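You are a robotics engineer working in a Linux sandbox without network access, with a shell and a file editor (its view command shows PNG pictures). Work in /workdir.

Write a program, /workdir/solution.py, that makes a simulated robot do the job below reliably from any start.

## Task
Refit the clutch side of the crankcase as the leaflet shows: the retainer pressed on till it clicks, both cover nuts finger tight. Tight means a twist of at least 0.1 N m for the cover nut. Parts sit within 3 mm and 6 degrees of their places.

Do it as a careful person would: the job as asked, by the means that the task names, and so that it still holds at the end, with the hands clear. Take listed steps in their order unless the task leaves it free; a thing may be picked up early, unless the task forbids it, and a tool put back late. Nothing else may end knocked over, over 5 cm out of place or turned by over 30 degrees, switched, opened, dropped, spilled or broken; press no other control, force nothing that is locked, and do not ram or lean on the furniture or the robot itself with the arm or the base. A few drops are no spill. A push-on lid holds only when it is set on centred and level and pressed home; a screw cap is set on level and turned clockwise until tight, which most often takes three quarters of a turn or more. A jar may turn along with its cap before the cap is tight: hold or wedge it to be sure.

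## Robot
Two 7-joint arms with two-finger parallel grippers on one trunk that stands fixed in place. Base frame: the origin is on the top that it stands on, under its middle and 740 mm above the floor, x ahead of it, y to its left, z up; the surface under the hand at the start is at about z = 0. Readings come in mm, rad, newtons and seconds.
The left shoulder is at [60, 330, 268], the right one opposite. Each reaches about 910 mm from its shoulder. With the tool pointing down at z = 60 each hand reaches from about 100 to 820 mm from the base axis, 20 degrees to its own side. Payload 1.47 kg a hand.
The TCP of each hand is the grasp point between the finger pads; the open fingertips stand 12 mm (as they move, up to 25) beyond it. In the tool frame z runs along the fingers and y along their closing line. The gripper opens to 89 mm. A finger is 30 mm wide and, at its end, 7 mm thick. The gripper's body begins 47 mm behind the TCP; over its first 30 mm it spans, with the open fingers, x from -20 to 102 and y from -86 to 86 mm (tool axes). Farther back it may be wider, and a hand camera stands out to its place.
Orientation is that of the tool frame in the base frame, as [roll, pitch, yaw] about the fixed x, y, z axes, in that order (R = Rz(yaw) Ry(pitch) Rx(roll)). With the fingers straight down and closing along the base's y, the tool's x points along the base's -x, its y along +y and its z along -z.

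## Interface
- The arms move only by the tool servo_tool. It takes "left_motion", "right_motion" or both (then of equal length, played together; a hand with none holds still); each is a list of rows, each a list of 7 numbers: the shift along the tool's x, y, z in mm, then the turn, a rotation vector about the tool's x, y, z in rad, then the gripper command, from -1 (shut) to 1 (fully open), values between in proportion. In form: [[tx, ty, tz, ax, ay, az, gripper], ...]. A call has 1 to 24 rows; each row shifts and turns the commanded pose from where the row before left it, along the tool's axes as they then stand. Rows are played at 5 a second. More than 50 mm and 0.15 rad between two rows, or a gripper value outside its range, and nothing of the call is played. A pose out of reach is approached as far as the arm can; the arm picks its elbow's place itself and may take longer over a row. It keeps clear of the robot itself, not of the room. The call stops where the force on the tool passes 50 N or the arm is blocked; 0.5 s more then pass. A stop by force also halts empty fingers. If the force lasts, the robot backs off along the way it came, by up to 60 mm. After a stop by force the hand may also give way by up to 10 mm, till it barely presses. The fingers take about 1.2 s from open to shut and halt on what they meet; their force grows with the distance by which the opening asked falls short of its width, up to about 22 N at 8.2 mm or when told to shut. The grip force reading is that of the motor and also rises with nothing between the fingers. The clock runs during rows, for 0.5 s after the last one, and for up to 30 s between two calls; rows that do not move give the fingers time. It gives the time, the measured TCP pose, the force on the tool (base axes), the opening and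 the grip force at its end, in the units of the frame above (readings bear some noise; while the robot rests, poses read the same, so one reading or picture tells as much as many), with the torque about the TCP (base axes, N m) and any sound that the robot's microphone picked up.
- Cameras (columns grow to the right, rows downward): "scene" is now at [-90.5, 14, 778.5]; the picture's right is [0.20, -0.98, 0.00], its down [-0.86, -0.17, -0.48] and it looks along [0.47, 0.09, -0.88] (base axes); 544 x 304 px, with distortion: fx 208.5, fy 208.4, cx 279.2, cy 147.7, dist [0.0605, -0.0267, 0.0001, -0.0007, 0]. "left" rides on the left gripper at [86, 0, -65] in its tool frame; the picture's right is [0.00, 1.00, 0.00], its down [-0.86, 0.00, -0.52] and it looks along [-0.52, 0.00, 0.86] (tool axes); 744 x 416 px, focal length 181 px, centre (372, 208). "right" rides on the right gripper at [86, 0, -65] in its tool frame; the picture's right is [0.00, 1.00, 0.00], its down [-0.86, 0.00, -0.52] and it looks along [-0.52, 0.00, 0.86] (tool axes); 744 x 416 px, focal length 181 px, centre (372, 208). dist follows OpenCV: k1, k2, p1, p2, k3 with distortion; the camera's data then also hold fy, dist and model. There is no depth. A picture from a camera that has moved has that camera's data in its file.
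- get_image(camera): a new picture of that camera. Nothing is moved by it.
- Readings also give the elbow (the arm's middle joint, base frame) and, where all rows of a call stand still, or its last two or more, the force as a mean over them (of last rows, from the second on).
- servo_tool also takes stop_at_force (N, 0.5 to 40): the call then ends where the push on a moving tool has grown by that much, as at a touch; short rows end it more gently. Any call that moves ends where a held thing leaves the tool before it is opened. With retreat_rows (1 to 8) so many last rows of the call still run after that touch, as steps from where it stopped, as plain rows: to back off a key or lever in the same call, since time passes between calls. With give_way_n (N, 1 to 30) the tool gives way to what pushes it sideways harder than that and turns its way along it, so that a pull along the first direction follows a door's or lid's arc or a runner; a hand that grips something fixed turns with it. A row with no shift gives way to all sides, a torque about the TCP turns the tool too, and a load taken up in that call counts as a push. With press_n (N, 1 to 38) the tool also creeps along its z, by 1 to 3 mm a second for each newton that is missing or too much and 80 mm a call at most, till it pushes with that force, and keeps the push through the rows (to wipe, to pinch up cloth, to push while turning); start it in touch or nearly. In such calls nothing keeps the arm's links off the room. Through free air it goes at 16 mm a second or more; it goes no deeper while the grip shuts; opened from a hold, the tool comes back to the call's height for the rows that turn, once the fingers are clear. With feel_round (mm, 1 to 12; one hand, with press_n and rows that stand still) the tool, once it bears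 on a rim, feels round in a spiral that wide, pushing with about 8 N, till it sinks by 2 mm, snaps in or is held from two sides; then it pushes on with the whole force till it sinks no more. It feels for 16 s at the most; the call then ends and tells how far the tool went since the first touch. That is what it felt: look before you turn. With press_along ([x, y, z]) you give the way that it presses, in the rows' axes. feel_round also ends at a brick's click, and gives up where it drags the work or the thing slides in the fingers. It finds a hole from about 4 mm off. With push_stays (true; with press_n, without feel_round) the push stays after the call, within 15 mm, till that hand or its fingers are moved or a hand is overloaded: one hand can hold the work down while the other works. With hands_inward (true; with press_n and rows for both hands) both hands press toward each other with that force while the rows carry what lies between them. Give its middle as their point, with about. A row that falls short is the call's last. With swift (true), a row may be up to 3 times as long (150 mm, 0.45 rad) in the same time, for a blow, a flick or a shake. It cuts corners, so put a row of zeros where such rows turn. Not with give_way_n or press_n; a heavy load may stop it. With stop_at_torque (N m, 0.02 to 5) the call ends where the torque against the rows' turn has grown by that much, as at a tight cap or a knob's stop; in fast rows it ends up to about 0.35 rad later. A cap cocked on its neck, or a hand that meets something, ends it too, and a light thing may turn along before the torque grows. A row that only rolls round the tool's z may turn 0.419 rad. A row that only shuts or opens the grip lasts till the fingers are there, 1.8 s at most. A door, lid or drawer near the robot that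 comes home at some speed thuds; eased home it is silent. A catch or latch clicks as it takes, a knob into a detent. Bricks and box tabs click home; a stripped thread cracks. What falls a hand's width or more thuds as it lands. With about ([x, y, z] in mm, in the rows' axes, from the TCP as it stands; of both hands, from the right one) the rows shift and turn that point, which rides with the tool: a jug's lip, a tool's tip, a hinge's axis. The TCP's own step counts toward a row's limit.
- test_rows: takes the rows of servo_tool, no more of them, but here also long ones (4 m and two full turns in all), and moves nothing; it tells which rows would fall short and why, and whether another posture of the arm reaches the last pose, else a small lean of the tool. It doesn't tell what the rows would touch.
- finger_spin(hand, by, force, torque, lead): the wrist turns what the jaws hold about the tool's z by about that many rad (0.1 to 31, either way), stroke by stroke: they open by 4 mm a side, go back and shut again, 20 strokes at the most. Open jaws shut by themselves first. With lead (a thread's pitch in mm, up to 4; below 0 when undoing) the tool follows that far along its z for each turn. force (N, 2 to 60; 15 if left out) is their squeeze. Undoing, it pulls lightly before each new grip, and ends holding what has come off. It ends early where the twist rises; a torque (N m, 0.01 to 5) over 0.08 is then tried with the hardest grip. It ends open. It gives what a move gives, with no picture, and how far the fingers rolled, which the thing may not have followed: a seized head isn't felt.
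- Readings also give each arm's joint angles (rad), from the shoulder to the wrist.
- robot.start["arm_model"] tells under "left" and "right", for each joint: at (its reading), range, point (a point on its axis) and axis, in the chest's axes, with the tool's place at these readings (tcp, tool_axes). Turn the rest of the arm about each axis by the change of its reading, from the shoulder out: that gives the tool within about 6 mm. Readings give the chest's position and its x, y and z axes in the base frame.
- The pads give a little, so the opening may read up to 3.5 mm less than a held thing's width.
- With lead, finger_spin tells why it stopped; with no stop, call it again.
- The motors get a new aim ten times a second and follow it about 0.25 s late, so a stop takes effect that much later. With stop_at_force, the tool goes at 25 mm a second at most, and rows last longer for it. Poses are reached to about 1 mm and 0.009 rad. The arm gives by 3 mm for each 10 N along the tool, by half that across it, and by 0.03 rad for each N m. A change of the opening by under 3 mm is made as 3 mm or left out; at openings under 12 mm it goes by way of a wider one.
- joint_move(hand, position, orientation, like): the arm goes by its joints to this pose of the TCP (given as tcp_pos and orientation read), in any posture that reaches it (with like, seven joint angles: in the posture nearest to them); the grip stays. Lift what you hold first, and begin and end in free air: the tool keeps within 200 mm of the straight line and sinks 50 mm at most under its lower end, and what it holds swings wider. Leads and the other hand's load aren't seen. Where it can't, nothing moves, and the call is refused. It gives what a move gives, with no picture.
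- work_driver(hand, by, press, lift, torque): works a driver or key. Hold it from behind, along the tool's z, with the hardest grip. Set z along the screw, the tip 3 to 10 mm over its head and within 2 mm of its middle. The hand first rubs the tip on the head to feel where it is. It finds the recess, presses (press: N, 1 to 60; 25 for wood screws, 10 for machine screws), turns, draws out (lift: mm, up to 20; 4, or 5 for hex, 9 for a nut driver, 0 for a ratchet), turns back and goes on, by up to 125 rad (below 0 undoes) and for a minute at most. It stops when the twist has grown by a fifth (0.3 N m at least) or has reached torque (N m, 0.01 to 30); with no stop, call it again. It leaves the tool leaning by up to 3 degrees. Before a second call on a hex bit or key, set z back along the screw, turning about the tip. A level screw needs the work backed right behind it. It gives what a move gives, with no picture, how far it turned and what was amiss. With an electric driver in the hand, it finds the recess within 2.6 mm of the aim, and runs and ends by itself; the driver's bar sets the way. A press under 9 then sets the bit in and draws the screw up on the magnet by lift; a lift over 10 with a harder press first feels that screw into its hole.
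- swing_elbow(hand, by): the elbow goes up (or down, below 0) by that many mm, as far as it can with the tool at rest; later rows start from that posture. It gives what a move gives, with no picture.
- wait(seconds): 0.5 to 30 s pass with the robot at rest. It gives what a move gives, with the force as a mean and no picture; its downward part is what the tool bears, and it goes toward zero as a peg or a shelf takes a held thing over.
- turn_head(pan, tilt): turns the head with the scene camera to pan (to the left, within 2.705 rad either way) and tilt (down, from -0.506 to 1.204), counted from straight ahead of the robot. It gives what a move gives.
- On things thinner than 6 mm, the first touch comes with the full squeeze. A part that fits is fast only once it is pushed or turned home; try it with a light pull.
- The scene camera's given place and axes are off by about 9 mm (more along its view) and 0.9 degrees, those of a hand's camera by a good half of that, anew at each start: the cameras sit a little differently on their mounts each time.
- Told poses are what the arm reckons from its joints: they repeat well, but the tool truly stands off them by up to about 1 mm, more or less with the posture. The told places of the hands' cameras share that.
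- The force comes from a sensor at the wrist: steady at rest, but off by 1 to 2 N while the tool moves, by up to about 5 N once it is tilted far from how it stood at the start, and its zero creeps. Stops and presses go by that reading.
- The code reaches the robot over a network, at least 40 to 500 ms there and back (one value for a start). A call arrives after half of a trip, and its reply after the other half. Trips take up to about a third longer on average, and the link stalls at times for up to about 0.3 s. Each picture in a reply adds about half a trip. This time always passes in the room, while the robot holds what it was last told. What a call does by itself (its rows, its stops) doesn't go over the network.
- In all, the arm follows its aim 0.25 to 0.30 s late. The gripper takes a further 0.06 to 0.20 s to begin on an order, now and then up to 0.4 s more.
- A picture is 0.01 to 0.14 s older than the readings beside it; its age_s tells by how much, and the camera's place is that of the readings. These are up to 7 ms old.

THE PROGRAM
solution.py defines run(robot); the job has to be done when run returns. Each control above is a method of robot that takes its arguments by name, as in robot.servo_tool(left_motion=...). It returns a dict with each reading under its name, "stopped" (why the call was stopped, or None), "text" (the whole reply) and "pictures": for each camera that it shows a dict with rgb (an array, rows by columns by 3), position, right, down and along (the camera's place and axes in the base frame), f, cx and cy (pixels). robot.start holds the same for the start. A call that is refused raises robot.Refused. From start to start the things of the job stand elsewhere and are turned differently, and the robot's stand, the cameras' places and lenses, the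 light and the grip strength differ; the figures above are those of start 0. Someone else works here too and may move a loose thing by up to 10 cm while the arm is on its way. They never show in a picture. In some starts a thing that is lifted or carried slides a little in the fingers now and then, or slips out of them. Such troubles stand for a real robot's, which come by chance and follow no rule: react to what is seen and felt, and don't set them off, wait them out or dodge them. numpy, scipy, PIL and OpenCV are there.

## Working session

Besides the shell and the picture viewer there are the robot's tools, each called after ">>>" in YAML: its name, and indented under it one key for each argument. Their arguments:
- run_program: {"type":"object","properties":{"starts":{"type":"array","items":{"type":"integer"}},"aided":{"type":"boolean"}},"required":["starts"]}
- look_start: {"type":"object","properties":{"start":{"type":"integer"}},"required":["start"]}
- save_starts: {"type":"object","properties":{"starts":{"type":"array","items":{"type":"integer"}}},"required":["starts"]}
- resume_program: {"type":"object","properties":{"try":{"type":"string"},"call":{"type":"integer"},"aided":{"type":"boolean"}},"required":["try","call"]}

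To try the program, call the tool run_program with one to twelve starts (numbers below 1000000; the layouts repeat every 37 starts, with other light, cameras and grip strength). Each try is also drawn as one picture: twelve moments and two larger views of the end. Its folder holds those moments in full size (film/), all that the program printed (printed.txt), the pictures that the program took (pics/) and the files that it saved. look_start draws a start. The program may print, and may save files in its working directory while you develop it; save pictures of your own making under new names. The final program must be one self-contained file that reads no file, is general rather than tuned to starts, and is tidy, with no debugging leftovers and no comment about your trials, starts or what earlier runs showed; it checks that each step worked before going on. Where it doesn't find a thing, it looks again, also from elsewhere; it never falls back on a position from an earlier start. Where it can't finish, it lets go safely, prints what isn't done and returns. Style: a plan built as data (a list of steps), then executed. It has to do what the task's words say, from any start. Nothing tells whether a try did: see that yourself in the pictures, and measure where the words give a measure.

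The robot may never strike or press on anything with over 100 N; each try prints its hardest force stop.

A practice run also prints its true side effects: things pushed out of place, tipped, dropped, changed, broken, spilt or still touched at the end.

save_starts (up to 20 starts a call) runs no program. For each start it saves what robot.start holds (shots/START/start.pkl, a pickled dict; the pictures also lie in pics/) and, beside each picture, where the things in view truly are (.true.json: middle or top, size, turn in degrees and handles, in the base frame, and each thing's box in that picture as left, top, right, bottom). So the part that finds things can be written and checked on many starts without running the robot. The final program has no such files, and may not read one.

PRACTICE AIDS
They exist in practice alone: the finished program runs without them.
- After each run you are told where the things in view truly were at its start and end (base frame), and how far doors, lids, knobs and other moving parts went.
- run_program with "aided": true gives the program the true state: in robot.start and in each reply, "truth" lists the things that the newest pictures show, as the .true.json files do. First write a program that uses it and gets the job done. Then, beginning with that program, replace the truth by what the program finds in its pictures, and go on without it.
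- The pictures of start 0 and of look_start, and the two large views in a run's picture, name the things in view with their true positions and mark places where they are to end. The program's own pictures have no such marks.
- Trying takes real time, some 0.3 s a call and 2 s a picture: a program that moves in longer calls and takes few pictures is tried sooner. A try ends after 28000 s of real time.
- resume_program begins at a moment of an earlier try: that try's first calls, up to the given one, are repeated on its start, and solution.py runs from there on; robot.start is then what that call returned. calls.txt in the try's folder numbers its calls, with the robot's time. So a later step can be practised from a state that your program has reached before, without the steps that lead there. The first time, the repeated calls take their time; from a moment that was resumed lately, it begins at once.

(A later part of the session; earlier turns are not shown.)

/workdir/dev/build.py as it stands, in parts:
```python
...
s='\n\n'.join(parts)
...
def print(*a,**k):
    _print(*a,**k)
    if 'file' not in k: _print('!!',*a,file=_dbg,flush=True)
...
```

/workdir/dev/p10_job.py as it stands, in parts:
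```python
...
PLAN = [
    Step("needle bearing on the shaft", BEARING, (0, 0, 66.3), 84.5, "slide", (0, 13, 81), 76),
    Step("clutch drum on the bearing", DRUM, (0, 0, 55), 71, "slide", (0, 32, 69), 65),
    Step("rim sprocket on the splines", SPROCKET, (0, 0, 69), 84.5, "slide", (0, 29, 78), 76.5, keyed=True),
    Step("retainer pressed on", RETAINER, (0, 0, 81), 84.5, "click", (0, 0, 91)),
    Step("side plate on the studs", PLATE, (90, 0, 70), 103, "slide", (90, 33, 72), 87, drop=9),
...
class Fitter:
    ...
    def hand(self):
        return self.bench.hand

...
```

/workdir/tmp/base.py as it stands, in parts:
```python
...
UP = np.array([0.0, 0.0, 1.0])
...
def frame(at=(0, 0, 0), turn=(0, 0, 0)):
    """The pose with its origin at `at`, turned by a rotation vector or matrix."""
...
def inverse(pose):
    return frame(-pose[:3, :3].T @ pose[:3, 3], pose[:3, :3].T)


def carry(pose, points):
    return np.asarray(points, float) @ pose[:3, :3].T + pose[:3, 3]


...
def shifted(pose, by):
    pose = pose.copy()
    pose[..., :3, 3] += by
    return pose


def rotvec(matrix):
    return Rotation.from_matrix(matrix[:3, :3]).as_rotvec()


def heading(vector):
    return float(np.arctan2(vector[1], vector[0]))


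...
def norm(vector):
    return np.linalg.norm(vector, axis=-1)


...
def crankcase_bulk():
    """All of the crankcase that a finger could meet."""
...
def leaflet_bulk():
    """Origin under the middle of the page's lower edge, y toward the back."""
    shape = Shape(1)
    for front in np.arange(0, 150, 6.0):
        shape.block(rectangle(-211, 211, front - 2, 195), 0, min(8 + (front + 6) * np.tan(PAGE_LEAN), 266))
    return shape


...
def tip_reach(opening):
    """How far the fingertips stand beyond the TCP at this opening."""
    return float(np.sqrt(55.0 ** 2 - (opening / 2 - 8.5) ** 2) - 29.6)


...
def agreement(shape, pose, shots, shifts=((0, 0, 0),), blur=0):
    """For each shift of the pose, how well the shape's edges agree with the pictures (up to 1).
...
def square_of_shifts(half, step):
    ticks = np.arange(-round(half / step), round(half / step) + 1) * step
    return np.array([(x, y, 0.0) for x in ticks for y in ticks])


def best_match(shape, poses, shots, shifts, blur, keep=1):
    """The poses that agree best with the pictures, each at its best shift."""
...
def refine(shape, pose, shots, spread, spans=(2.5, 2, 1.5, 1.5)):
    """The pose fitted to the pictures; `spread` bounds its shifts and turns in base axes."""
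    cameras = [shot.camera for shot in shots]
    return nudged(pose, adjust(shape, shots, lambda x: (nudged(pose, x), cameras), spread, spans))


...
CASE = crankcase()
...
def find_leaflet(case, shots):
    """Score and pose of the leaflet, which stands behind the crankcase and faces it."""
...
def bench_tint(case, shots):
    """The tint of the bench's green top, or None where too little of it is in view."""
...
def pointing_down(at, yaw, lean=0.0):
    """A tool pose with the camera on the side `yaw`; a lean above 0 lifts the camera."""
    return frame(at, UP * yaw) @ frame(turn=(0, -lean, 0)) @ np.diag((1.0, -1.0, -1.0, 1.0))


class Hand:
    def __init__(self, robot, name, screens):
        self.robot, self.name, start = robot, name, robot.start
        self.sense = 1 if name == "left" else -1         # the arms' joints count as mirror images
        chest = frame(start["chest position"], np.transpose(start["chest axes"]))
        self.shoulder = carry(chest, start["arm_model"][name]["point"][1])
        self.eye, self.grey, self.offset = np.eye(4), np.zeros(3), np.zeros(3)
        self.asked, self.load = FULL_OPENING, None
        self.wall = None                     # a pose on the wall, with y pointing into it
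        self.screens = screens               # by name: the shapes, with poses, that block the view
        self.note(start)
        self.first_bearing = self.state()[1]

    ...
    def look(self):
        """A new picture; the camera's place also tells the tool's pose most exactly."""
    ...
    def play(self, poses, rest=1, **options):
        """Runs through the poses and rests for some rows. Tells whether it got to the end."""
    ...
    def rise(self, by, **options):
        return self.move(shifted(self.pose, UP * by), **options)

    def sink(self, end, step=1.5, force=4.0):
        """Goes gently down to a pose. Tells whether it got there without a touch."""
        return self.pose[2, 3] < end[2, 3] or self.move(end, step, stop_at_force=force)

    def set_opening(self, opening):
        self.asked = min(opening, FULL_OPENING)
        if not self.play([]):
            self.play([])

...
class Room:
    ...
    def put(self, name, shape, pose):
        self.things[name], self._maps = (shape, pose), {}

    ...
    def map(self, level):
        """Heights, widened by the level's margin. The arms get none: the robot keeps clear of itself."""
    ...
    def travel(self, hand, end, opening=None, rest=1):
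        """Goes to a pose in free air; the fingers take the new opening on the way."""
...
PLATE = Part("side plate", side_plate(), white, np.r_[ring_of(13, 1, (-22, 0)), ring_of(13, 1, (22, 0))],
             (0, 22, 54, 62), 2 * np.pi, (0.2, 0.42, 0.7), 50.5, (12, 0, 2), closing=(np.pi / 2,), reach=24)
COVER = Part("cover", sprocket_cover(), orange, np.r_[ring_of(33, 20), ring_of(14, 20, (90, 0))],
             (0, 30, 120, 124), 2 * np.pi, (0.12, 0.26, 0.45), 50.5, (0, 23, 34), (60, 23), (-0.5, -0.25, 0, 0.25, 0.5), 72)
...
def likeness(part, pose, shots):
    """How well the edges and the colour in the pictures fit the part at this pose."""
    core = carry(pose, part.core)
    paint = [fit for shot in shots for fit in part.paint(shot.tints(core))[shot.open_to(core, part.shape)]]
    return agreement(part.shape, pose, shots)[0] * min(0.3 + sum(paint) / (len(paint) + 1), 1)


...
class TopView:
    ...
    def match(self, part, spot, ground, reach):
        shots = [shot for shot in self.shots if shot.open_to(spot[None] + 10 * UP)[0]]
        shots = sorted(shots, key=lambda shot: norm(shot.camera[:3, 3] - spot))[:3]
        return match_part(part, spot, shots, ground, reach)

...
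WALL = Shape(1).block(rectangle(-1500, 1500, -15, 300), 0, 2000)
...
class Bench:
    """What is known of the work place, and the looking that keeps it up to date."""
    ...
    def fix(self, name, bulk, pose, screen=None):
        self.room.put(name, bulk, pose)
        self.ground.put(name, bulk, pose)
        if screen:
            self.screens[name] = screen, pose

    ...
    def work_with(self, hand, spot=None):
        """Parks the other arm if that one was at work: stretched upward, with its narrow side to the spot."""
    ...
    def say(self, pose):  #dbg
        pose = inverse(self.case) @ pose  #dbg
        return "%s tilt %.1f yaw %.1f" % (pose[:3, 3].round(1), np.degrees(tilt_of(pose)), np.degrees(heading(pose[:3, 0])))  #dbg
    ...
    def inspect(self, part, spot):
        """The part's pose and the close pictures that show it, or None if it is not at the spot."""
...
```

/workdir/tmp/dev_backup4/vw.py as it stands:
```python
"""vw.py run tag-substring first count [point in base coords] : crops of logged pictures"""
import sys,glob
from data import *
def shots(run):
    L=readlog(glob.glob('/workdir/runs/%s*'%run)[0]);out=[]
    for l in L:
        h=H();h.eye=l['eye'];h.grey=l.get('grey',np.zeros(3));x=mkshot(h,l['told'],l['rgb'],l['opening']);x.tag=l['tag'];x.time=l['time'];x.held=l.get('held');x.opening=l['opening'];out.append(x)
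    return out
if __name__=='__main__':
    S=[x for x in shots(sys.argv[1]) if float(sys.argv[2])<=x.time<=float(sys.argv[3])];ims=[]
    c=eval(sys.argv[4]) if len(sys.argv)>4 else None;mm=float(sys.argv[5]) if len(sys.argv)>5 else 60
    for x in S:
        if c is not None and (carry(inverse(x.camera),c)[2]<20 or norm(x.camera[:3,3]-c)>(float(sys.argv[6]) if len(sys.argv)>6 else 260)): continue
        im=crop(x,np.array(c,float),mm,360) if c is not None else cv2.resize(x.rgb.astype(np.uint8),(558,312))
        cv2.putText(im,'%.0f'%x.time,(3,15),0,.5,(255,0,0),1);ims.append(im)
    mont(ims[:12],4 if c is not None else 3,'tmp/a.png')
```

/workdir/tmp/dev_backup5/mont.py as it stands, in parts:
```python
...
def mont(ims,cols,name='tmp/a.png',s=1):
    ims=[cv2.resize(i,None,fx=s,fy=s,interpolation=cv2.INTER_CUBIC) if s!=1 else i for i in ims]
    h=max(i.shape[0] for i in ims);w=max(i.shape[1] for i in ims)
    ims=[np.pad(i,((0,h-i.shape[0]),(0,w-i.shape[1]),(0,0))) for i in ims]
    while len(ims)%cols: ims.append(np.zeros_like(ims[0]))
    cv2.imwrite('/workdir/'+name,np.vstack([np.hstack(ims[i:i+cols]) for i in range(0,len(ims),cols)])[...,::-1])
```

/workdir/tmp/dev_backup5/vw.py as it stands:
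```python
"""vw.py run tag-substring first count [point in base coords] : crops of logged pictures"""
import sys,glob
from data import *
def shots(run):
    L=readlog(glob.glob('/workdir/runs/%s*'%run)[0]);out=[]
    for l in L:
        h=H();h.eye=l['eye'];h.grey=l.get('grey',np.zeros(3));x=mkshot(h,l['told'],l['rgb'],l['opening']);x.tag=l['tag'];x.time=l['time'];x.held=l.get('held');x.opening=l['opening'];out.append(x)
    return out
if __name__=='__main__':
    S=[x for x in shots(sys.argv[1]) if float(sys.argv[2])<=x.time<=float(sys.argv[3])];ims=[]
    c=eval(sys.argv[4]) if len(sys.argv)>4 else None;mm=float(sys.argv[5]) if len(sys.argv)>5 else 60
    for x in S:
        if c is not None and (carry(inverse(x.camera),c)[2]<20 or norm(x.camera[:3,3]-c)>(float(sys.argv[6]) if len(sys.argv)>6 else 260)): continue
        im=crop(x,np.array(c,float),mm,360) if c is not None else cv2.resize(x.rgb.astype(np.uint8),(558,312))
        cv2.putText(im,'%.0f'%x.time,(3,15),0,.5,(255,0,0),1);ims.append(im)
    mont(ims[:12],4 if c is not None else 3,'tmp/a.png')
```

View /workdir/tmp/a.png

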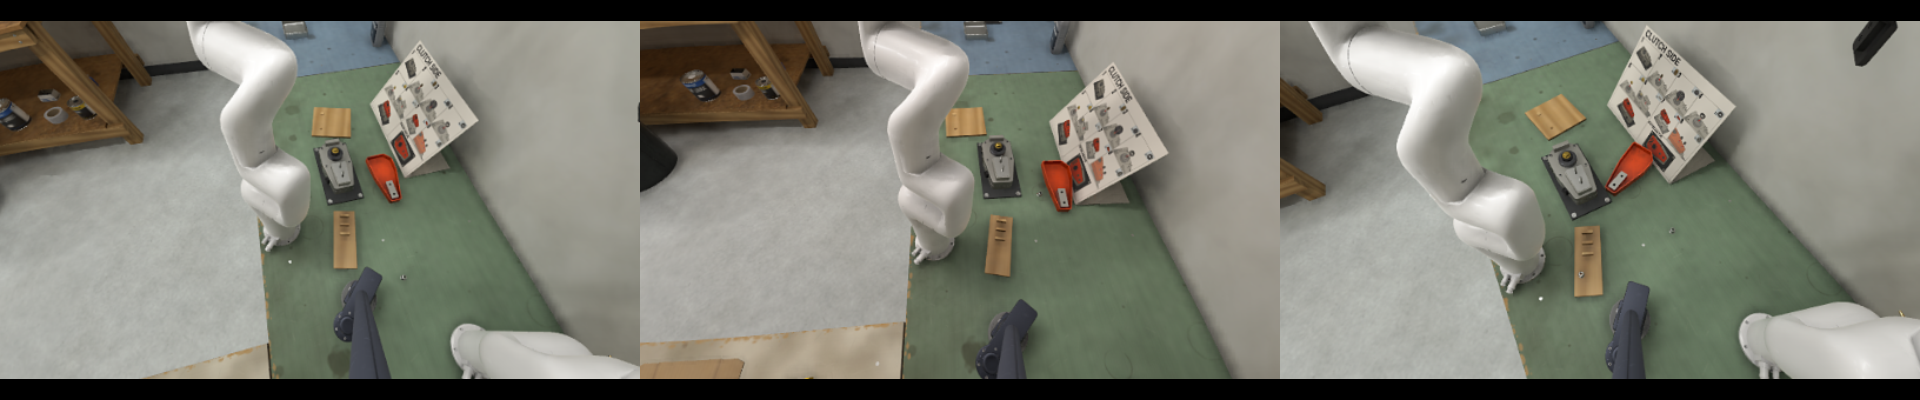

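```bash
cd /workdir; cat > tmp/sl.py <<'E'
import glob,re,numpy as np
n=0;runs=0;lifts=0
for d in sorted(glob.glob('runs/02[037]_*')+glob.glob('runs/03[12478]_*')):
    try: L=open(d+'/debug.txt').read().split('\n')
    except: continue
    runs+=1;last=None
    for i,l in enumerate(L):
        if l.startswith('  held'): lifts+=1
        if l.startswith('  inspect'): last=l
        if l.startswith('!!') and 'slipped' in l:
            nxt=[];
            for m in L[i+1:]:
                if m.startswith('  inspect'): nxt.append(m)
                if m.startswith('  grip?') or m.startswith('!!'): break
            f=lambda s:re.sub(r'\s+',' ',s[s.index('['):s.index('yaw')]) if s else None
            prev=[m for m in L[max(i-3,0):i] if m.startswith(('  hover','  lowered','  press'))]
            print(d[5:],l[3:18],'from',f(last),'to',f(nxt[-1] if nxt else None),len(nxt),'LATE' if prev else '');n+=1
print(n,runs,lifts)
E
python tmp/sl.py
```

```text
020_start42 second cover nu from [128.3 -74.3 5.1] tilt 41.1  to [ -10.4 -103.6 0.3] tilt 0.0  3 
020_start44 rim sprocket on from [ 81. 122.7 0.1] tilt 0.0  to [160.4 27.3 6.2] tilt 0.0  14 
020_start71 needle bearing  from [-143.7 132.5 -0.4] tilt 0.0  to [-142. 128.1 7.6] tilt 88.0  2 
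023_start57 rim sprocket on from [-189.7 -85.3 8.9] tilt 30.9  to [-253.7 226.9 7.7] tilt 69.3  15 
023_start64 rim sprocket on from [ -89. -233. -0.5] tilt 0.2  to [-39.7 -91. -0.5] tilt 0.0  3 
023_start64 rim sprocket on from [-39.7 -91. -0.5] tilt 0.0  to [ 116.9 -112.6 3. ] tilt 0.0  15 
027_start39 second cover nu from [201.7 126. -0.2] tilt 0.0  to [210.6 128.5 0.5] tilt 0.0  3 
027_start41 clutch drum on  from [-368.7 -81.5 -0. ] tilt 0.5  to [159. 109. 0.2] tilt 0.0  15 
027_start46 needle bearing  from [-187.3 85.2 10.1] tilt 0.0  to [ 307.2 -137.6 0.3] tilt 0.0  17 
027_start46 first cover nut from [ 307.2 -137.6 0.3] tilt 0.0  to [ 79.3 176.9 -0.3] tilt 0.0  5 
027_start94 cover on the st from [415.1 181.9 0.2] tilt 0.2  to [133.3 166.5 -1.2] tilt 0.0  5 
027_start94 first cover nut from [133.3 166.5 -1.2] tilt 0.0  to [100.1 66.2 7.3] tilt 0.0  6 
031_start50 cover on the st from [324.8 32.8 0.7] tilt 0.2  to [124. 165.3 -0.4] tilt 0.0  8 
032_start37 cover on the st from [228.5 142.3 1.3] tilt 0.3  to [477.7 105.2 -0.3] tilt 0.0  7 
032_start37 second cover nu from [477.7 105.2 -0.3] tilt 0.0  to [442.3 109. -0.6] tilt 0.0  3 
034_start61 first cover nut from [139.1 137.9 -0.1] tilt 0.0  to [95.4 68.1 8.3] tilt 0.0  8 
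034_start69 cover on the st from [304.4 103.6 1.1] tilt 1.2  to [296.8 110.5 1.5] tilt 0.4  4 
034_start69 second cover nu from [411. -39.4 0.6] tilt 0.0  to [158.3 13.9 8.7] tilt 0.0  6 
037_start73 clutch drum on  from [-350.2 18.3 6.1] tilt 11.5  to [-363.7 13.9 -0.4] tilt 0.0  2 
037_start76 rim sprocket on from [ -26.1 -135. 0.3] tilt 0.0  to [ -25.3 -106.6 -0.1] tilt 0.0  4 
037_start78 rim sprocket on from [ -30.9 -125.5 0.4] tilt 0.3  to [ -28.7 -122.9 0.1] tilt 0.0  2 
037_start78 first cover nut from [332.8 -26.7 0.3] tilt 0.0  to [158.8 108.7 0.4] tilt 0.0  3 
037_start79 retainer presse from [-68.5 -92.9 13.6] tilt 119.3  to [ -41.9 -111.8 -0.8] tilt 0.0  3 
038_start85 clutch drum on  from [ 19.2 170.9 -0.1] tilt 0.0  to [ 8.4 127.3 0.2] tilt 0.3  3 
038_start88 side plate on t from [ 201.8 -110.6 22. ] tilt 1.2  to [-216. -182.1 0.1] tilt 1.0  6 LATE
038_start89 rim sprocket on from [-168.5 17.3 9.5] tilt 0.0  to [-163.9 20.2 8. ] tilt 26.1  2 
26 64 647
```

```bash
cd /workdir; awk '$2>600 && $2<660' runs/038_start89/calls.txt | tr '\n' ';' | cut -c1-1500; echo; awk '/^STEP side/{on=1} on' runs/038_start89/debug.txt | head -12 | cut -c1-250; grep -A12 "^STEP side" runs/032_start52/debug.txt | cut -c1-200
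```

```text
274 603.5 s test_rows;275 609.9 s servo_tool;276 611.3 s swing_elbow;277 611.6 s get_image;278 613.7 s servo_tool;279 615.6 s servo_tool;280 617.9 s servo_tool;281 620.4 s servo_tool;282 620.7 s get_image;283 623.2 s servo_tool;284 625.5 s servo_tool;285 626.2 s test_rows;286 631.9 s servo_tool;287 633.0 s servo_tool;288 635.3 s servo_tool;289 637.0 s servo_tool;290 638.9 s servo_tool;291 640.6 s servo_tool;292 641.0 s test_rows;293 645.1 s servo_tool;294 645.5 s get_image;295 647.2 s test_rows;296 651.9 s servo_tool;297 653.1 s swing_elbow;298 653.5 s get_image;299 657.5 s test_rows;

STEP side plate on the studs 584
  inspect side plate 0.87 0.87 [255.4 -83.6  23. ] tilt 0.5 yaw -19.8
  raise elbow [ 0.71 -0.74  0.53  2.96  0.21  1.11 -0.7 ] 774.1857796154827
  raised [ 1.03 -0.67  0.16  2.97 -0.04  1.1  -0.48] 749.4332563696141
  inspect side plate 0.86 0.86 [255.5 -83.6  22.5] tilt 1.6 yaw -19.9
  grip? cost 4.67 lean 0.75 tool [261.6 -85.8  37.7] tilt 137.0 yaw 160.1 held [-5.68  0.   15.52] open 64.5 later 1.8
  raise elbow [ 1.4  -0.51  0.47  3.08 -0.43  1.04  2.51] 709.0847325642363
  raised [ 1.61 -0.47  0.2   3.07 -0.56  1.1   2.61] 677.8247485732885
  again [0.87 0.83 0.  ] 0.87
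  shut 50.0 [0.62 0.36 0.43] [-1.8 -1.3  0.7]
  again [0.17 0.29 0.  ] 0.86
  held [-6.14  0.1  15.55]
STEP side plate on the studs 429
  inspect side plate 0.87 0.87 [255.6 -81.   22.5] tilt 0.2 yaw -19.8
  raise elbow [ 0.55 -0.71  0.58  2.93  0.29  1.15 -0.51] 757.638115203177
  raised [ 0.82 -0.63  0.27  2.94  0.09  1.11 -0.34] 744.1149078978628
  inspect side plate 0.84 0.81 [255.6 -80.9  22. ] tilt 0.9 yaw -19.8
  grip cost 4.81 lean 0.75 tool [262.3 -83.3  38. ] tilt 137.0 yaw 160.2 held [-5.68 -0.   16.52] open 64.5 later 1.8
  raise elbow [ 1.47 -0.51  0.38  3.09 -0.47  1.06  2.54] 700.1147593737716
  raised [ 1.71 -0.48  0.09  3.07 -0.6   1.12  2.64] 667.5816655057748
  again [0.07 0.09 0.  ] 0.87
  shut 49.6 [ 0.3  -0.79  0.15] [0.1 0.3 0.1]
  again [-0.12  0.33  0.  ] 0.84
  held [-6.11 -0.23 16.56]
  hover slid [ 0.29 -0.   -0.39] [ 0.19 -0.1  -0.05] 0.63 case [-0.13  0.71  0.  ] 0.53 open 49.6
```

```bash
cd /workdir/dev; cat > pb.py <<'E'
def setup(robot, fitted=0):
    """probe helper: get to know the bench from a resumed state"""
    robot.start.update(robot.wait(seconds=0.5))
    robot.start["arm_model"] = {"left": {"point": [0, [60, 330, 0]]}, "right": {"point": [0, [60, -330, 0]]}}
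    b = Bench(robot); h = b.hand = b.worker = b.hands[0]; b.helper = b.hands[1]
    b.case = frame(CASE_AT[0], UP * CASE_AT[1]); h.eye = np.array(EYE); h.grey = np.array(GREY)
    h.wall = b.helper.wall = b.case @ frame((0, 500, 0)); b.room.put("wall", WALL, h.wall)
    b.fix("case", crankcase_bulk(), b.case, CASE)
    b.room.put("leaflet", leaflet_bulk(), np.array(LEAF))
    b.green = np.array(GREEN)
    f = Fitter(robot, b)
    for st in PLAN[:fitted]:
        f.fitted[st] = b.case @ frame(st.seat); b.fix(st, st.part.shape, f.fitted[st], st.part.shape)
    b.work_with(h); h.asked = h.opening
    return b, f
E
cat > probe2.py <<'E'
"""probe2.py run file: solution.py = debug build + constants of that run + pb.py + the file's run()"""
import sys,subprocess,os,pickle
from vw import *
from p10_job import *
run=sys.argv[1];cache='/workdir/tmp/const_%s.txt'%run
if not os.path.exists(cache):
    S=shots(run);eye=S[-1].hand.eye;grey=S[-1].hand.grey
    for x in S[:3]: x.hand.eye=eye
    case=max(map(find_crankcase,S[:3]),key=lambda m:m[0])[1];case=refine(CASE,case,S[:3],(3,3,0,0,0,.02))
    for x in S[:3]: x.hand.grey=grey
    leaf=find_leaflet(case,S[:3])[1]
    open(cache,'w').write('CASE_AT=%r\nEYE=%r\nGREY=%r\nLEAF=%r\nGREEN=%r\n'%((case[:3,3].tolist(),float(heading(case[:,0]))),eye.tolist(),np.array(grey).tolist(),leaf.tolist(),np.array(bench_tint(case,S[:3])).tolist()))
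    print(case[:3,3],np.degrees(heading(case[:,0])),leaf[:3,3])
subprocess.run(['python','build.py','/workdir/tmp/base.py'],cwd='/workdir/dev')
open('/workdir/solution.py','w').write(open('/workdir/tmp/base.py').read()+'\n'+open(cache).read()+open('/workdir/dev/pb.py').read()+'\n'+open(sys.argv[2]).read())
E
cat > ../tmp/pr4.py <<'E'
def run(robot):
    b, f = setup(robot, 4); h = b.hand; step = PLAN[4]
    pose = b.case @ frame((218.7, 132.3, 0), UP * np.radians(-15.4))
    for press, short, lean in ((6, 3, 0), (6, 9, 0), (12, 3, 0), (12, 9, 0), (6, 3, 0.3)):
        found = b.inspect(PLATE, carry(pose, PLATE.middle))
        if not found: print("lost"); return
        pose = found[0]; pose = frame((*pose[:2, 3], 0), UP * heading(pose[:, 0]))
        tool = pose @ pointing_down((0, 0, tip_reach(55) + 15 * np.sin(lean)), np.pi, lean)
        b.room.travel(h, shifted(tool, 30 * UP), 56, rest=2)
        h.sink(shifted(tool, 8 * UP), 4, 5); h.sink(shifted(tool, -3 * UP), 1.5, 3)
        z0 = h.pose[2, 3] - tool[2, 3]
        f.press(press); z1 = h.pose[2, 3] - tool[2, 3]; f1 = h.force
        h.asked = 51 - short; h.play([], 6)
        print((press, short, lean), "touch %.1f pressed %.1f" % (z0, z1), f1, "shut %.1f" % (h.pose[2, 3] - tool[2, 3]), h.opening, h.force, h.reply["left_finger_force"], h.reply["stopped"])
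        h.rise(12, step=2); print("   up", h.opening, h.force, h.reply["stopped"])
        h.rise(15, step=5); shot = h.look()
        up = shifted(pose, UP * (h.pose[2, 3] - tool[2, 3] - z0))
        seen = refine(PLATE.shape, up, [shot], (2, 2, 2, .1, .1, .05), (4, 3, 2, 1.5))
        print("   up", h.opening, h.force, round(likeness(PLATE, seen, [shot]), 2), b.say(seen), "held", (inverse(h.pose) @ seen)[:3, 3])
        h.sink(shifted(tool, -1 * UP), 2.5); h.set_opening(65); h.rise(30, step=8)
E
export OMP_NUM_THREADS=1; python probe2.py 038_start89 ../tmp/pr4.py
```

```text
2081 lines
[393.48 319.78  -0.24] -134.73020301401434 [493.98  78.87   1.93]
```

>>> resume_program:
  try: "038_start89"
  call: 291

```text
start 89: the program ran to its end; ended at 838 s after 90 calls; force stops 0; side effects: none; picture: runs/039_start89/film.png
truly, at the start (base frame, mm): needle bearing middle [570.0, 218.0, 7.0], turned 1.0 degrees; clutch drum middle [430.0, 586.0, 18.0], turned -115.0 degrees; rim sprocket middle [525.0, 427.0, 14.0], turned 71.0 degrees; steel side plate middle [154.0, 197.0, 23.0], turned -155.0 degrees; sprocket cover middle [193.0, -97.0, 18.0], turned 43.0 degrees; push-on retainer middle [307.0, 390.0, 5.0], turned -7.0 degrees; cover nut middle [459.0, 156.0, 6.0], turned 102.0 degrees; cover nut middle [228.0, 305.0, 6.0], turned 55.0 degrees; clutch leaflet middle [558.0, 6.0, 133.0], turned -138.0 degrees; square parts board middle [520.0, 520.0, 8.0], turned -113.0 degrees
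truly, at the end (base frame, mm): clutch drum middle [395.0, 320.0, 68.0], turned -75.0 degrees; rim sprocket middle [395.0, 321.0, 73.0], turned 43.0 degrees; steel side plate middle [343.0, 56.0, 1.0], turned -159.0 degrees; sprocket cover middle [193.0, -97.0, 18.0], turned 43.0 degrees; push-on retainer middle [395.0, 320.0, 86.0], turned -34.0 degrees; cover nut middle [459.0, 156.0, 6.0], turned 102.0 degrees; cover nut middle [228.0, 305.0, 6.0], turned 55.0 degrees; clutch leaflet middle [558.0, 6.0, 133.0], turned -138.0 degrees; narrow parts board middle [115.0, 178.0, 11.0], turned -155.0 degrees
(6, 3, 0) touch 0.6 pressed 0.1 [-0.1  1.6  7.7] shut 1.5 50.0 [-2.9  1.3  9.4] 4.3 None
   up 47.5 [-0.2  0.3  0.6] stopped in row 5 (left hand): the held thing left the tool; the commanded pose is now the measured one
   up 47.5 [-0.5  0.   0.4] 0.05 [218.  132.5  19.8] tilt 1.3 yaw -14.6 held [ 0.47  0.05 22.17]
(6, 9, 0) touch 0.3 pressed 0.1 [-2.1  1.9  6.7] shut 3.1 42.8 [-0.3  1.3  9.9] 2.7 None
   up 41.5 [-0.4  0.1  0.6] stopped in row 5 (left hand): the held thing left the tool; the commanded pose is now the measured one
   up 41.5 [-0.5 -0.1  0.4] 0.01 [220.2 133.3  23.2] tilt 3.3 yaw -17.1 held [-1.52  0.57 21.15]
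(12, 3, 0) touch 0.5 pressed 0.2 [-2.9  2.  11.2] shut 1.7 49.5 [-2.8  2.6 14.1] 7.2 None
   up 48.0 [-0.9  0.8  2.3] stopped in row 4 (left hand): the held thing left the tool; the commanded pose is now the measured one
   up 48.0 [-0.5  0.   0.4] 0.16 [219.7 135.9  17. ] tilt 0.9 yaw -23.4 held [-0.96 -1.47 22.61]
(12, 9, 0) touch 0.2 pressed -0.2 [-3.   2.2 11.9] shut 2.6 45.2 [-1.7  2.7 14.2] 10.2 None
   up 41.5 [-0.5 -0.1  0.6] stopped in row 6 (left hand): the held thing left the tool; the commanded pose is now the measured one
   up 41.5 [-0.5  0.1  0.5] 0.02 [222.1 142.3  21.9] tilt 4.5 yaw -25.5 held [-1.2  -0.81 20.89]
(6, 3, 0.3) touch -0.7 pressed -0.9 [-1.8  1.2  6.1] shut 0.8 46.8 [-1.1 -1.1  7.8] 1.9 None
   up 49.2 [-0.7 -0.3  0.5] None
   up 49.2 [-0.7 -0.4  0.4] 0.05 [221.2 148.5  27.5] tilt 2.3 yaw -26.3 held [-6.06 -0.23 23.04]
```

```bash
cd /workdir/dev; sed -i 's/for press, short, lean in .*/for press, short, lean in ((6, 3, 0.75), (6, 9, 0.75), (6, 3, 1.1), (6, 9, 1.1), (6, 3, 0.5)):/; s/tool = pose @ pointing_down((0, 0, tip_reach(55) + 15 \* np.sin(lean)), np.pi, lean)/tool = pose @ pointing_down((0, 0, 0), np.pi, lean); tool = shifted(tool, -tool[:3, :3] @ (-15, 0, tip_reach(55)))/' ../tmp/pr4.py; grep -n "tool =" ../tmp/pr4.py; python probe2.py 038_start89 ../tmp/pr4.py
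```

```text
8:        tool = pose @ pointing_down((0, 0, 0), np.pi, lean); tool = shifted(tool, -tool[:3, :3] @ (-15, 0, tip_reach(55)))
2081 lines
```

>>> resume_program:
  try: "038_start89"
  call: 291

```text
start 89: the program crashed; ended at 744 s after 46 calls; force stops 0; side effects: none; picture: runs/040_start89/film.png
truly, at the start (base frame, mm): needle bearing middle [570.0, 218.0, 7.0], turned 1.0 degrees; clutch drum middle [430.0, 586.0, 18.0], turned -115.0 degrees; rim sprocket middle [525.0, 427.0, 14.0], turned 71.0 degrees; steel side plate middle [154.0, 197.0, 23.0], turned -155.0 degrees; sprocket cover middle [193.0, -97.0, 18.0], turned 43.0 degrees; push-on retainer middle [307.0, 390.0, 5.0], turned -7.0 degrees; cover nut middle [459.0, 156.0, 6.0], turned 102.0 degrees; cover nut middle [228.0, 305.0, 6.0], turned 55.0 degrees; clutch leaflet middle [558.0, 6.0, 133.0], turned -138.0 degrees; square parts board middle [520.0, 520.0, 8.0], turned -113.0 degrees
truly, at the end (base frame, mm): clutch drum middle [395.0, 320.0, 68.0], turned -75.0 degrees; rim sprocket middle [395.0, 321.0, 73.0], turned 43.0 degrees; steel side plate middle [333.0, 69.0, 1.0], turned -150.0 degrees; sprocket cover middle [193.0, -97.0, 18.0], turned 43.0 degrees; push-on retainer middle [395.0, 320.0, 86.0], turned -34.0 degrees; cover nut middle [459.0, 156.0, 6.0], turned 102.0 degrees; cover nut middle [228.0, 305.0, 6.0], turned 55.0 degrees; clutch leaflet middle [558.0, 6.0, 133.0], turned -138.0 degrees; narrow parts board middle [115.0, 178.0, 11.0], turned -155.0 degrees
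(6, 3, 0.75) touch 0.6 pressed 0.5 [-2.7 -0.5  4.5] shut 1.4 48.0 [-2.6 -0.3  8.3] 0.6 None
   up 48.0 [-1.8 -1.2 -0.2] None
   up 48.0 [-1.8 -1.2 -0.2] 0.76 [218.1 133.2  26.4] tilt 1.1 yaw -15.5 held [-14.71   0.09  22.38]
(6, 9, 0.75) touch 0.7 pressed 0.5 [-2.3 -0.8  4.2] shut 1.7 48.0 [-1.1 -1.3  6.6] 16.0 None
   up 48.0 [-1.7 -1.4 -0.4] None
   up 48.0 [-1.7 -1.2 -0.2] 0.75 [218.5 133.3  27.5] tilt 1.9 yaw -14.9 held [-14.51   0.12  22.3 ]
Traceback (most recent call last):
  File "solution.py", line 2112, in run
    b.room.travel(h, shifted(tool, 30 * UP), 56, rest=2)
    ~~~~~~~~~~~~~^^^^^^^^^^^^^^^^^^^^^^^^^^^^^^^^^^^^^^^
  File "solution.py", line 915, in travel
    raise Mishap("no way leads there")
<run_path>.Mishap: no way leads there
```

```bash
cd /workdir; export OMP_NUM_THREADS=1; grep -A9 "^STEP side" runs/032_start51/debug.txt | cut -c1-170; cat > dev/t_hv.py <<'E'
from vw import *
from p10_job import *
import sys
run,t0,t1=sys.argv[1],float(sys.argv[2]),float(sys.argv[3]);part=globals()[sys.argv[4]]
ims=[]
for x in shots(run):
    if t0<=x.time<=t1 and x.held is not None:
        p=x.tool@x.held;print(x.time,x.held[:3,3],x.opening,likeness(part,p,[x]),agreement(part.shape,p,[x]))
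        q=refine(part.shape,p,[x],(2,2,1,.02,.02,.05))
        ims+=[ov(x,[(part.shape,p),(part.shape,q)],760,40)]
mont(ims,2)
E
cd dev; python t_hv.py 038_start88 303 436 PLATE
```

```text
STEP side plate on the studs 284
  inspect side plate 0.81 0.85 [ 203.5 -107.7   22.3] tilt 0.8 yaw 24.5
  raise elbow [ 0.54 -0.48 -0.85  2.91 -0.28  0.86 -2.44] 722.268107850171
  raised [ 0.18 -0.37 -0.42  2.92 -0.01  0.84 -2.65] 673.2395897502137
  inspect side plate 0.83 0.81 [ 203.9 -107.8   22. ] tilt 0.9 yaw 24.4
  grip cost 4.34 lean -0.30 tool [ 199.1 -110.    40. ] tilt 162.8 yaw -155.6 held [ 0.3   0.   18.74] open 64.5 later 2.6
  again [0.13 1.33 0.  ] 0.75
  shut 51.3 [-0.18  0.2   0.66] [-0.6  0.2  0.4]
  again [-0.47 -0.71  0.  ] 0.69
  held [-0.41 -0.17 19.57]
363.4 [-1.18  0.21 19.74] 49.6 0.14382543720182825 [0.14]
```

View /workdir/tmp/a.png

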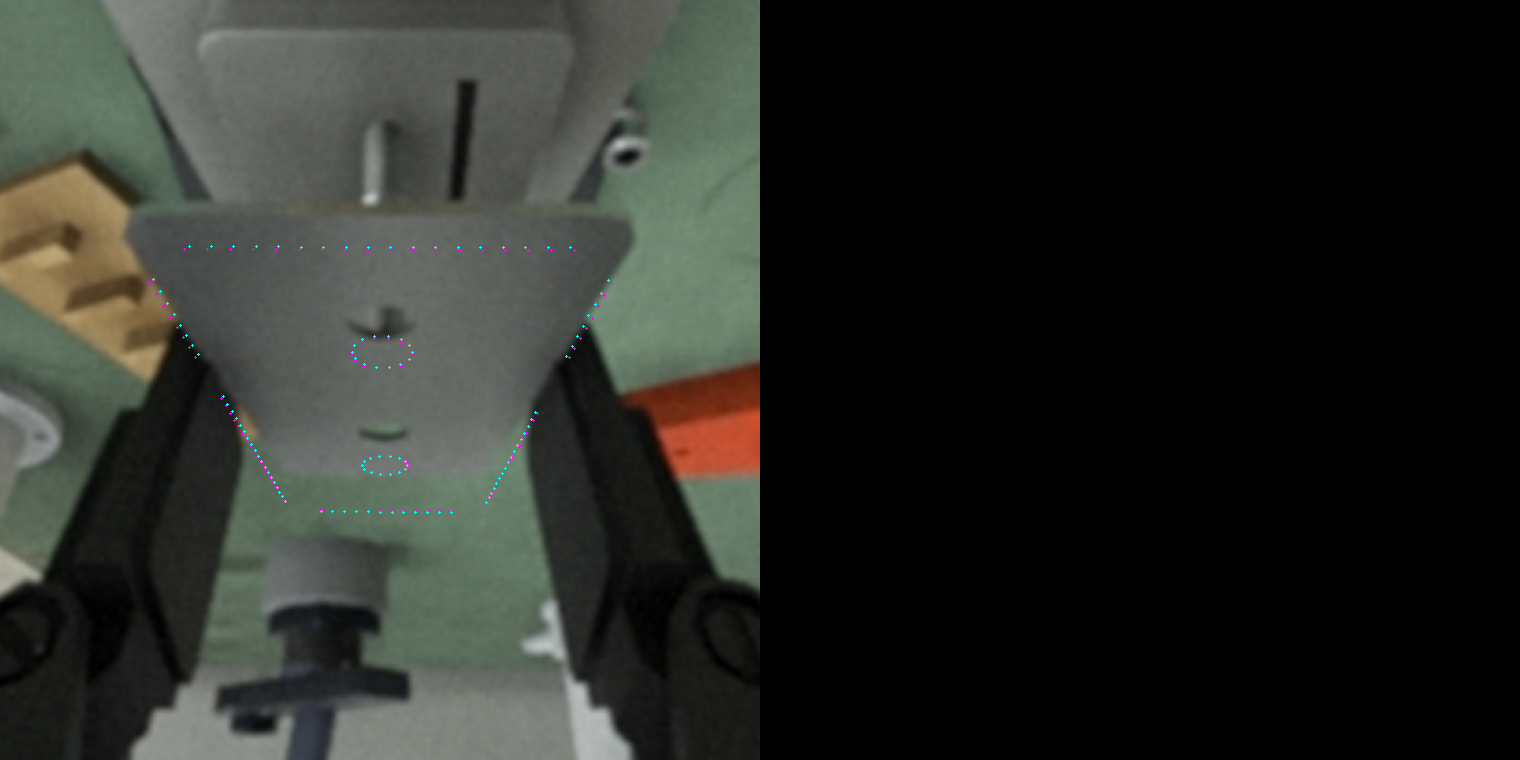

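```bash
cd /workdir; cat > tmp/hv.py <<'E'
import glob,re,numpy as np,collections
D=collections.defaultdict(list)
for d in sorted(glob.glob('runs/02[37]_*')+glob.glob('runs/03[12478]_*')):
    try: L=open(d+'/debug.txt').read().split('\n')
    except: continue
    for i,l in enumerate(L):
        if l.startswith('STEP'): st=l[5:].replace('first ','').replace('second ','')[:9]
        m=re.match(r'  hover slid \[(.*?)\] \[(.*?)\] (-?[\d.]+)',l)
        if m:
            nxt=[x for x in L[i+1:i+12] if x.startswith(('!!','  check'))][:1]
            D[st].append((float(m.group(3)),round(float(np.linalg.norm(np.array(m.group(1).split(),float))),1),d[5:].replace('start',''),nxt[0].split(': ')[-1][:14] if nxt and nxt[0][0]=='!' else ''))
for k,v in D.items():
    v.sort();print(k,len(v),'median',v[len(v)//2][0],v[:7],'| slid',[x for x in v if x[1]>2])
E
python tmp/hv.py
```

```text
needle be 55 median 0.39 [(0.21, 0.4, '034_67', ''), (0.24, 0.9, '027_41', ''), (0.26, 0.1, '034_65', ''), (0.27, 0.5, '038_81', ''), (0.27, 1.0, '038_89', ''), (0.28, 1.0, '037_101', ''), (0.3, 0.9, '032_52', '')] | slid [(0.62, 2.4, '023_71', '')]
clutch dr 55 median 0.39 [(0.02, 0.1, '037_76', 'it has shifted'), (0.2, 0.1, '031_145', ''), (0.21, 0.1, '038_85', ''), (0.22, 0.1, '027_41', ''), (0.27, 0.0, '037_79', ''), (0.28, 0.0, '032_37', ''), (0.28, 0.0, '032_56', '')] | slid [(0.42, 2.2, '023_71', '')]
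rim sproc 55 median 0.57 [(0.36, 0.2, '032_182', ''), (0.51, 0.1, '037_83', ''), (0.51, 0.2, '031_248', ''), (0.52, 0.1, '037_73', ''), (0.52, 0.1, '037_76', ''), (0.52, 0.3, '023_40', ''), (0.52, 2.2, '023_38', '')] | slid [(0.52, 2.2, '023_38', '')]
retainer  50 median 0.5 [(0.36, 0.5, '027_41', ''), (0.41, 0.2, '023_40', ''), (0.41, 0.2, '038_84', ''), (0.42, 0.3, '037_78', ''), (0.43, 0.2, '032_37', ''), (0.43, 0.2, '032_56', ''), (0.44, 1.1, '031_45', '')] | slid []
side plat 47 median 0.65 [(0.19, 1.2, '038_88', 'it does not go'), (0.34, 1.5, '037_78', ''), (0.56, 0.1, '032_51', ''), (0.56, 1.0, '038_84', ''), (0.57, 0.3, '027_41', ''), (0.57, 1.9, '031_91', ''), (0.58, 0.3, '032_58', '')] | slid [(0.59, 3.4, '023_64', '')]
cover on  43 median 0.69 [(0.28, 0.9, '031_50', ''), (0.3, 1.2, '023_44', ''), (0.35, 2.0, '034_61', ''), (0.41, 1.5, '034_69', ''), (0.62, 0.3, '031_248', ''), (0.65, 0.2, '023_63', ''), (0.66, 0.2, '031_66', '')] | slid []
cover nut 87 median 0.26 [(0.1, 0.2, '037_101', 'it has shifted'), (0.12, 0.3, '037_101', ''), (0.14, 0.2, '023_40', ''), (0.14, 0.2, '027_41', ''), (0.15, 0.2, '031_66', ''), (0.15, 0.2, '034_62', ''), (0.16, 0.3, '027_46', '')] | slid []
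```

```bash
cd /workdir/dev; export OMP_NUM_THREADS=1; cat > t_hv2.py <<'E'
from vw import *
from p10_job import *
for run in ('038_start88','037_start78','031_start50','023_start44','034_start61','034_start69','023_start64','032_start51'):
  for x in shots(run):
    part=PLATE if x.tag.startswith('side') else COVER if x.tag.startswith('cover') else None
    if part and x.held is not None:
        p=x.tool@x.held
        q=refine(part.shape,p,[x],(2,2,1,.02,.02,.05))
        shifts=square_of_shifts(15,1.5)[:,[0,2,1]]*(1,1,.3)@p[:3,:3].T if 0 else square_of_shifts(15,1.5)
        r=best_match(part.shape,[p@frame(turn=(0,b,0)) for b in (-.08,0,.08)],[x],shifts,0.6)[0][1]
        r=refine(part.shape,r,[x],(3,3,3,.05,.05,.05),(4,3,2,1.5,1.5))
        r2=best_match(part.shape,[p],[x],shifts,0.6)[0][1]
        r2=refine(part.shape,r2,[x],(3,3,3,.05,.05,.05),(4,3,2,1.5,1.5))
        f=lambda q:'%s %s %.2f'%((inverse(p)@q)[:3,3].round(1),np.degrees(rotvec(inverse(p)@q)).round(1),likeness(part,q,[x]))
        print(run,part.name,f(q),'|',f(r),'|',f(r2))
E
python t_hv2.py
```

```text
038_start88 side plate [ 1.  -0.  -0.7] [ 0.1 -0.7 -0.1] 0.19 | [-8.4  0.1 -0.3] [0.7 1.4 0.5] 0.33 | [-8.4  0.1 -0.3] [0.7 1.4 0.5] 0.33
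037_start78 side plate [ 0.6 -0.2 -1.3] [-0.  -0.  -0.5] 0.34 | [-4.6 -0.  -0.3] [ 0.6  0.1 -0.7] 0.84 | [-4.6 -0.  -0.3] [ 0.6  0.1 -0.7] 0.84
037_start78 cover [ 0.1  0.1 -0.5] [-0.3  0.1  0. ] 0.69 | [ 0.1  0.2 -0.5] [-0.3  0.1 -0. ] 0.70 | [ 0.1  0.2 -0.5] [-0.3  0.1 -0. ] 0.70
031_start50 side plate [ 0.   0.2 -0. ] [-0.1  0.1  0.2] 0.60 | [ 0.   0.2 -0. ] [-0.1  0.1  0.2] 0.60 | [ 0.   0.2 -0. ] [-0.1  0.1  0.2] 0.60
031_start50 cover [0.4 0.8 0.1] [0.1 0.2 0.2] 0.28 | [-0.6  0.6 -5.1] [1.2 1.3 1.1] 0.68 | [-11.3   7.9   1.5] [1.  1.6 0.1] 0.43
023_start44 side plate [-0.4  0.   0.4] [-0.   0.   0.1] 0.68 | [-0.4  0.   0.5] [-0.   0.1  0.1] 0.68 | [-0.4  0.   0.5] [-0.   0.1  0.1] 0.68
023_start44 cover [ 0.9 -0.9  0. ] [-0.4 -0.6  0.7] 0.30 | [-0.7 -1.3 -4.5] [-2.9  1.9 -1.4] 0.72 | [ 0.5 -1.7 -1.8] [-1.5 -1.8 -1.8] 0.48
034_start61 side plate [-0.1 -0.2  0.7] [-0.3  0.1 -0.1] 0.65 | [-0.1 -0.1  0.7] [-0.5  0.1 -0.1] 0.65 | [-0.1 -0.1  0.7] [-0.5  0.1 -0.1] 0.65
034_start61 cover [1.6 1.1 0.4] [ 0.5 -0.2  0.7] 0.35 | [1.2 1.5 1.1] [0.8 4.8 0.1] 0.44 | [ 7.9  0.3 -0.3] [0.2 0.4 0.3] 0.37
034_start69 side plate [ 0.3  0.  -0.1] [-0.2 -0.1  0. ] 0.60 | [ 0.3  0.1 -0.1] [-0.6 -0.1  0. ] 0.60 | [ 0.3  0.1 -0.1] [-0.6 -0.1  0. ] 0.60
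034_start69 cover [ 0.6  1.1 -0.9] [ 1.  -1.3  0.8] 0.41 | [-0.7  0.6 -4.6] [1.5 1.4 0.5] 0.69 | [-10.8   7.2   1.7] [ 1.1  1.4 -0.2] 0.37
023_start64 side plate [-3.3 -0.1 -0.6] [ 0.1  1.8 -1. ] 0.59 | [-5.2 -0.1 -0.3] [ 0.   1.7 -1. ] 0.68 | [-5.2 -0.1 -0.3] [ 0.   1.7 -1. ] 0.68
023_start64 cover [-0.   0.1  0.1] [-0.1  0.1 -0. ] 0.72 | [-0.   0.1  0.1] [-0.1  0.1 -0. ] 0.72 | [-0.   0.1  0.1] [-0.1  0.1 -0. ] 0.72
032_start51 side plate [ 0.  -0.1 -0. ] [ 0.4 -0.1  0.1] 0.56 | [-0.1 -0.2  0. ] [ 0.7 -0.1  0.1] 0.56 | [-0.1 -0.2  0. ] [ 0.7 -0.1  0.1] 0.56
032_start51 cover [-0.   0.2  0.4] [ 0.1 -0.1 -0. ] 0.66 | [-0.   0.2  0.4] [ 0.1 -0.  -0. ] 0.66 | [-0.   0.2  0.4] [ 0.1 -0.  -0. ] 0.66
```

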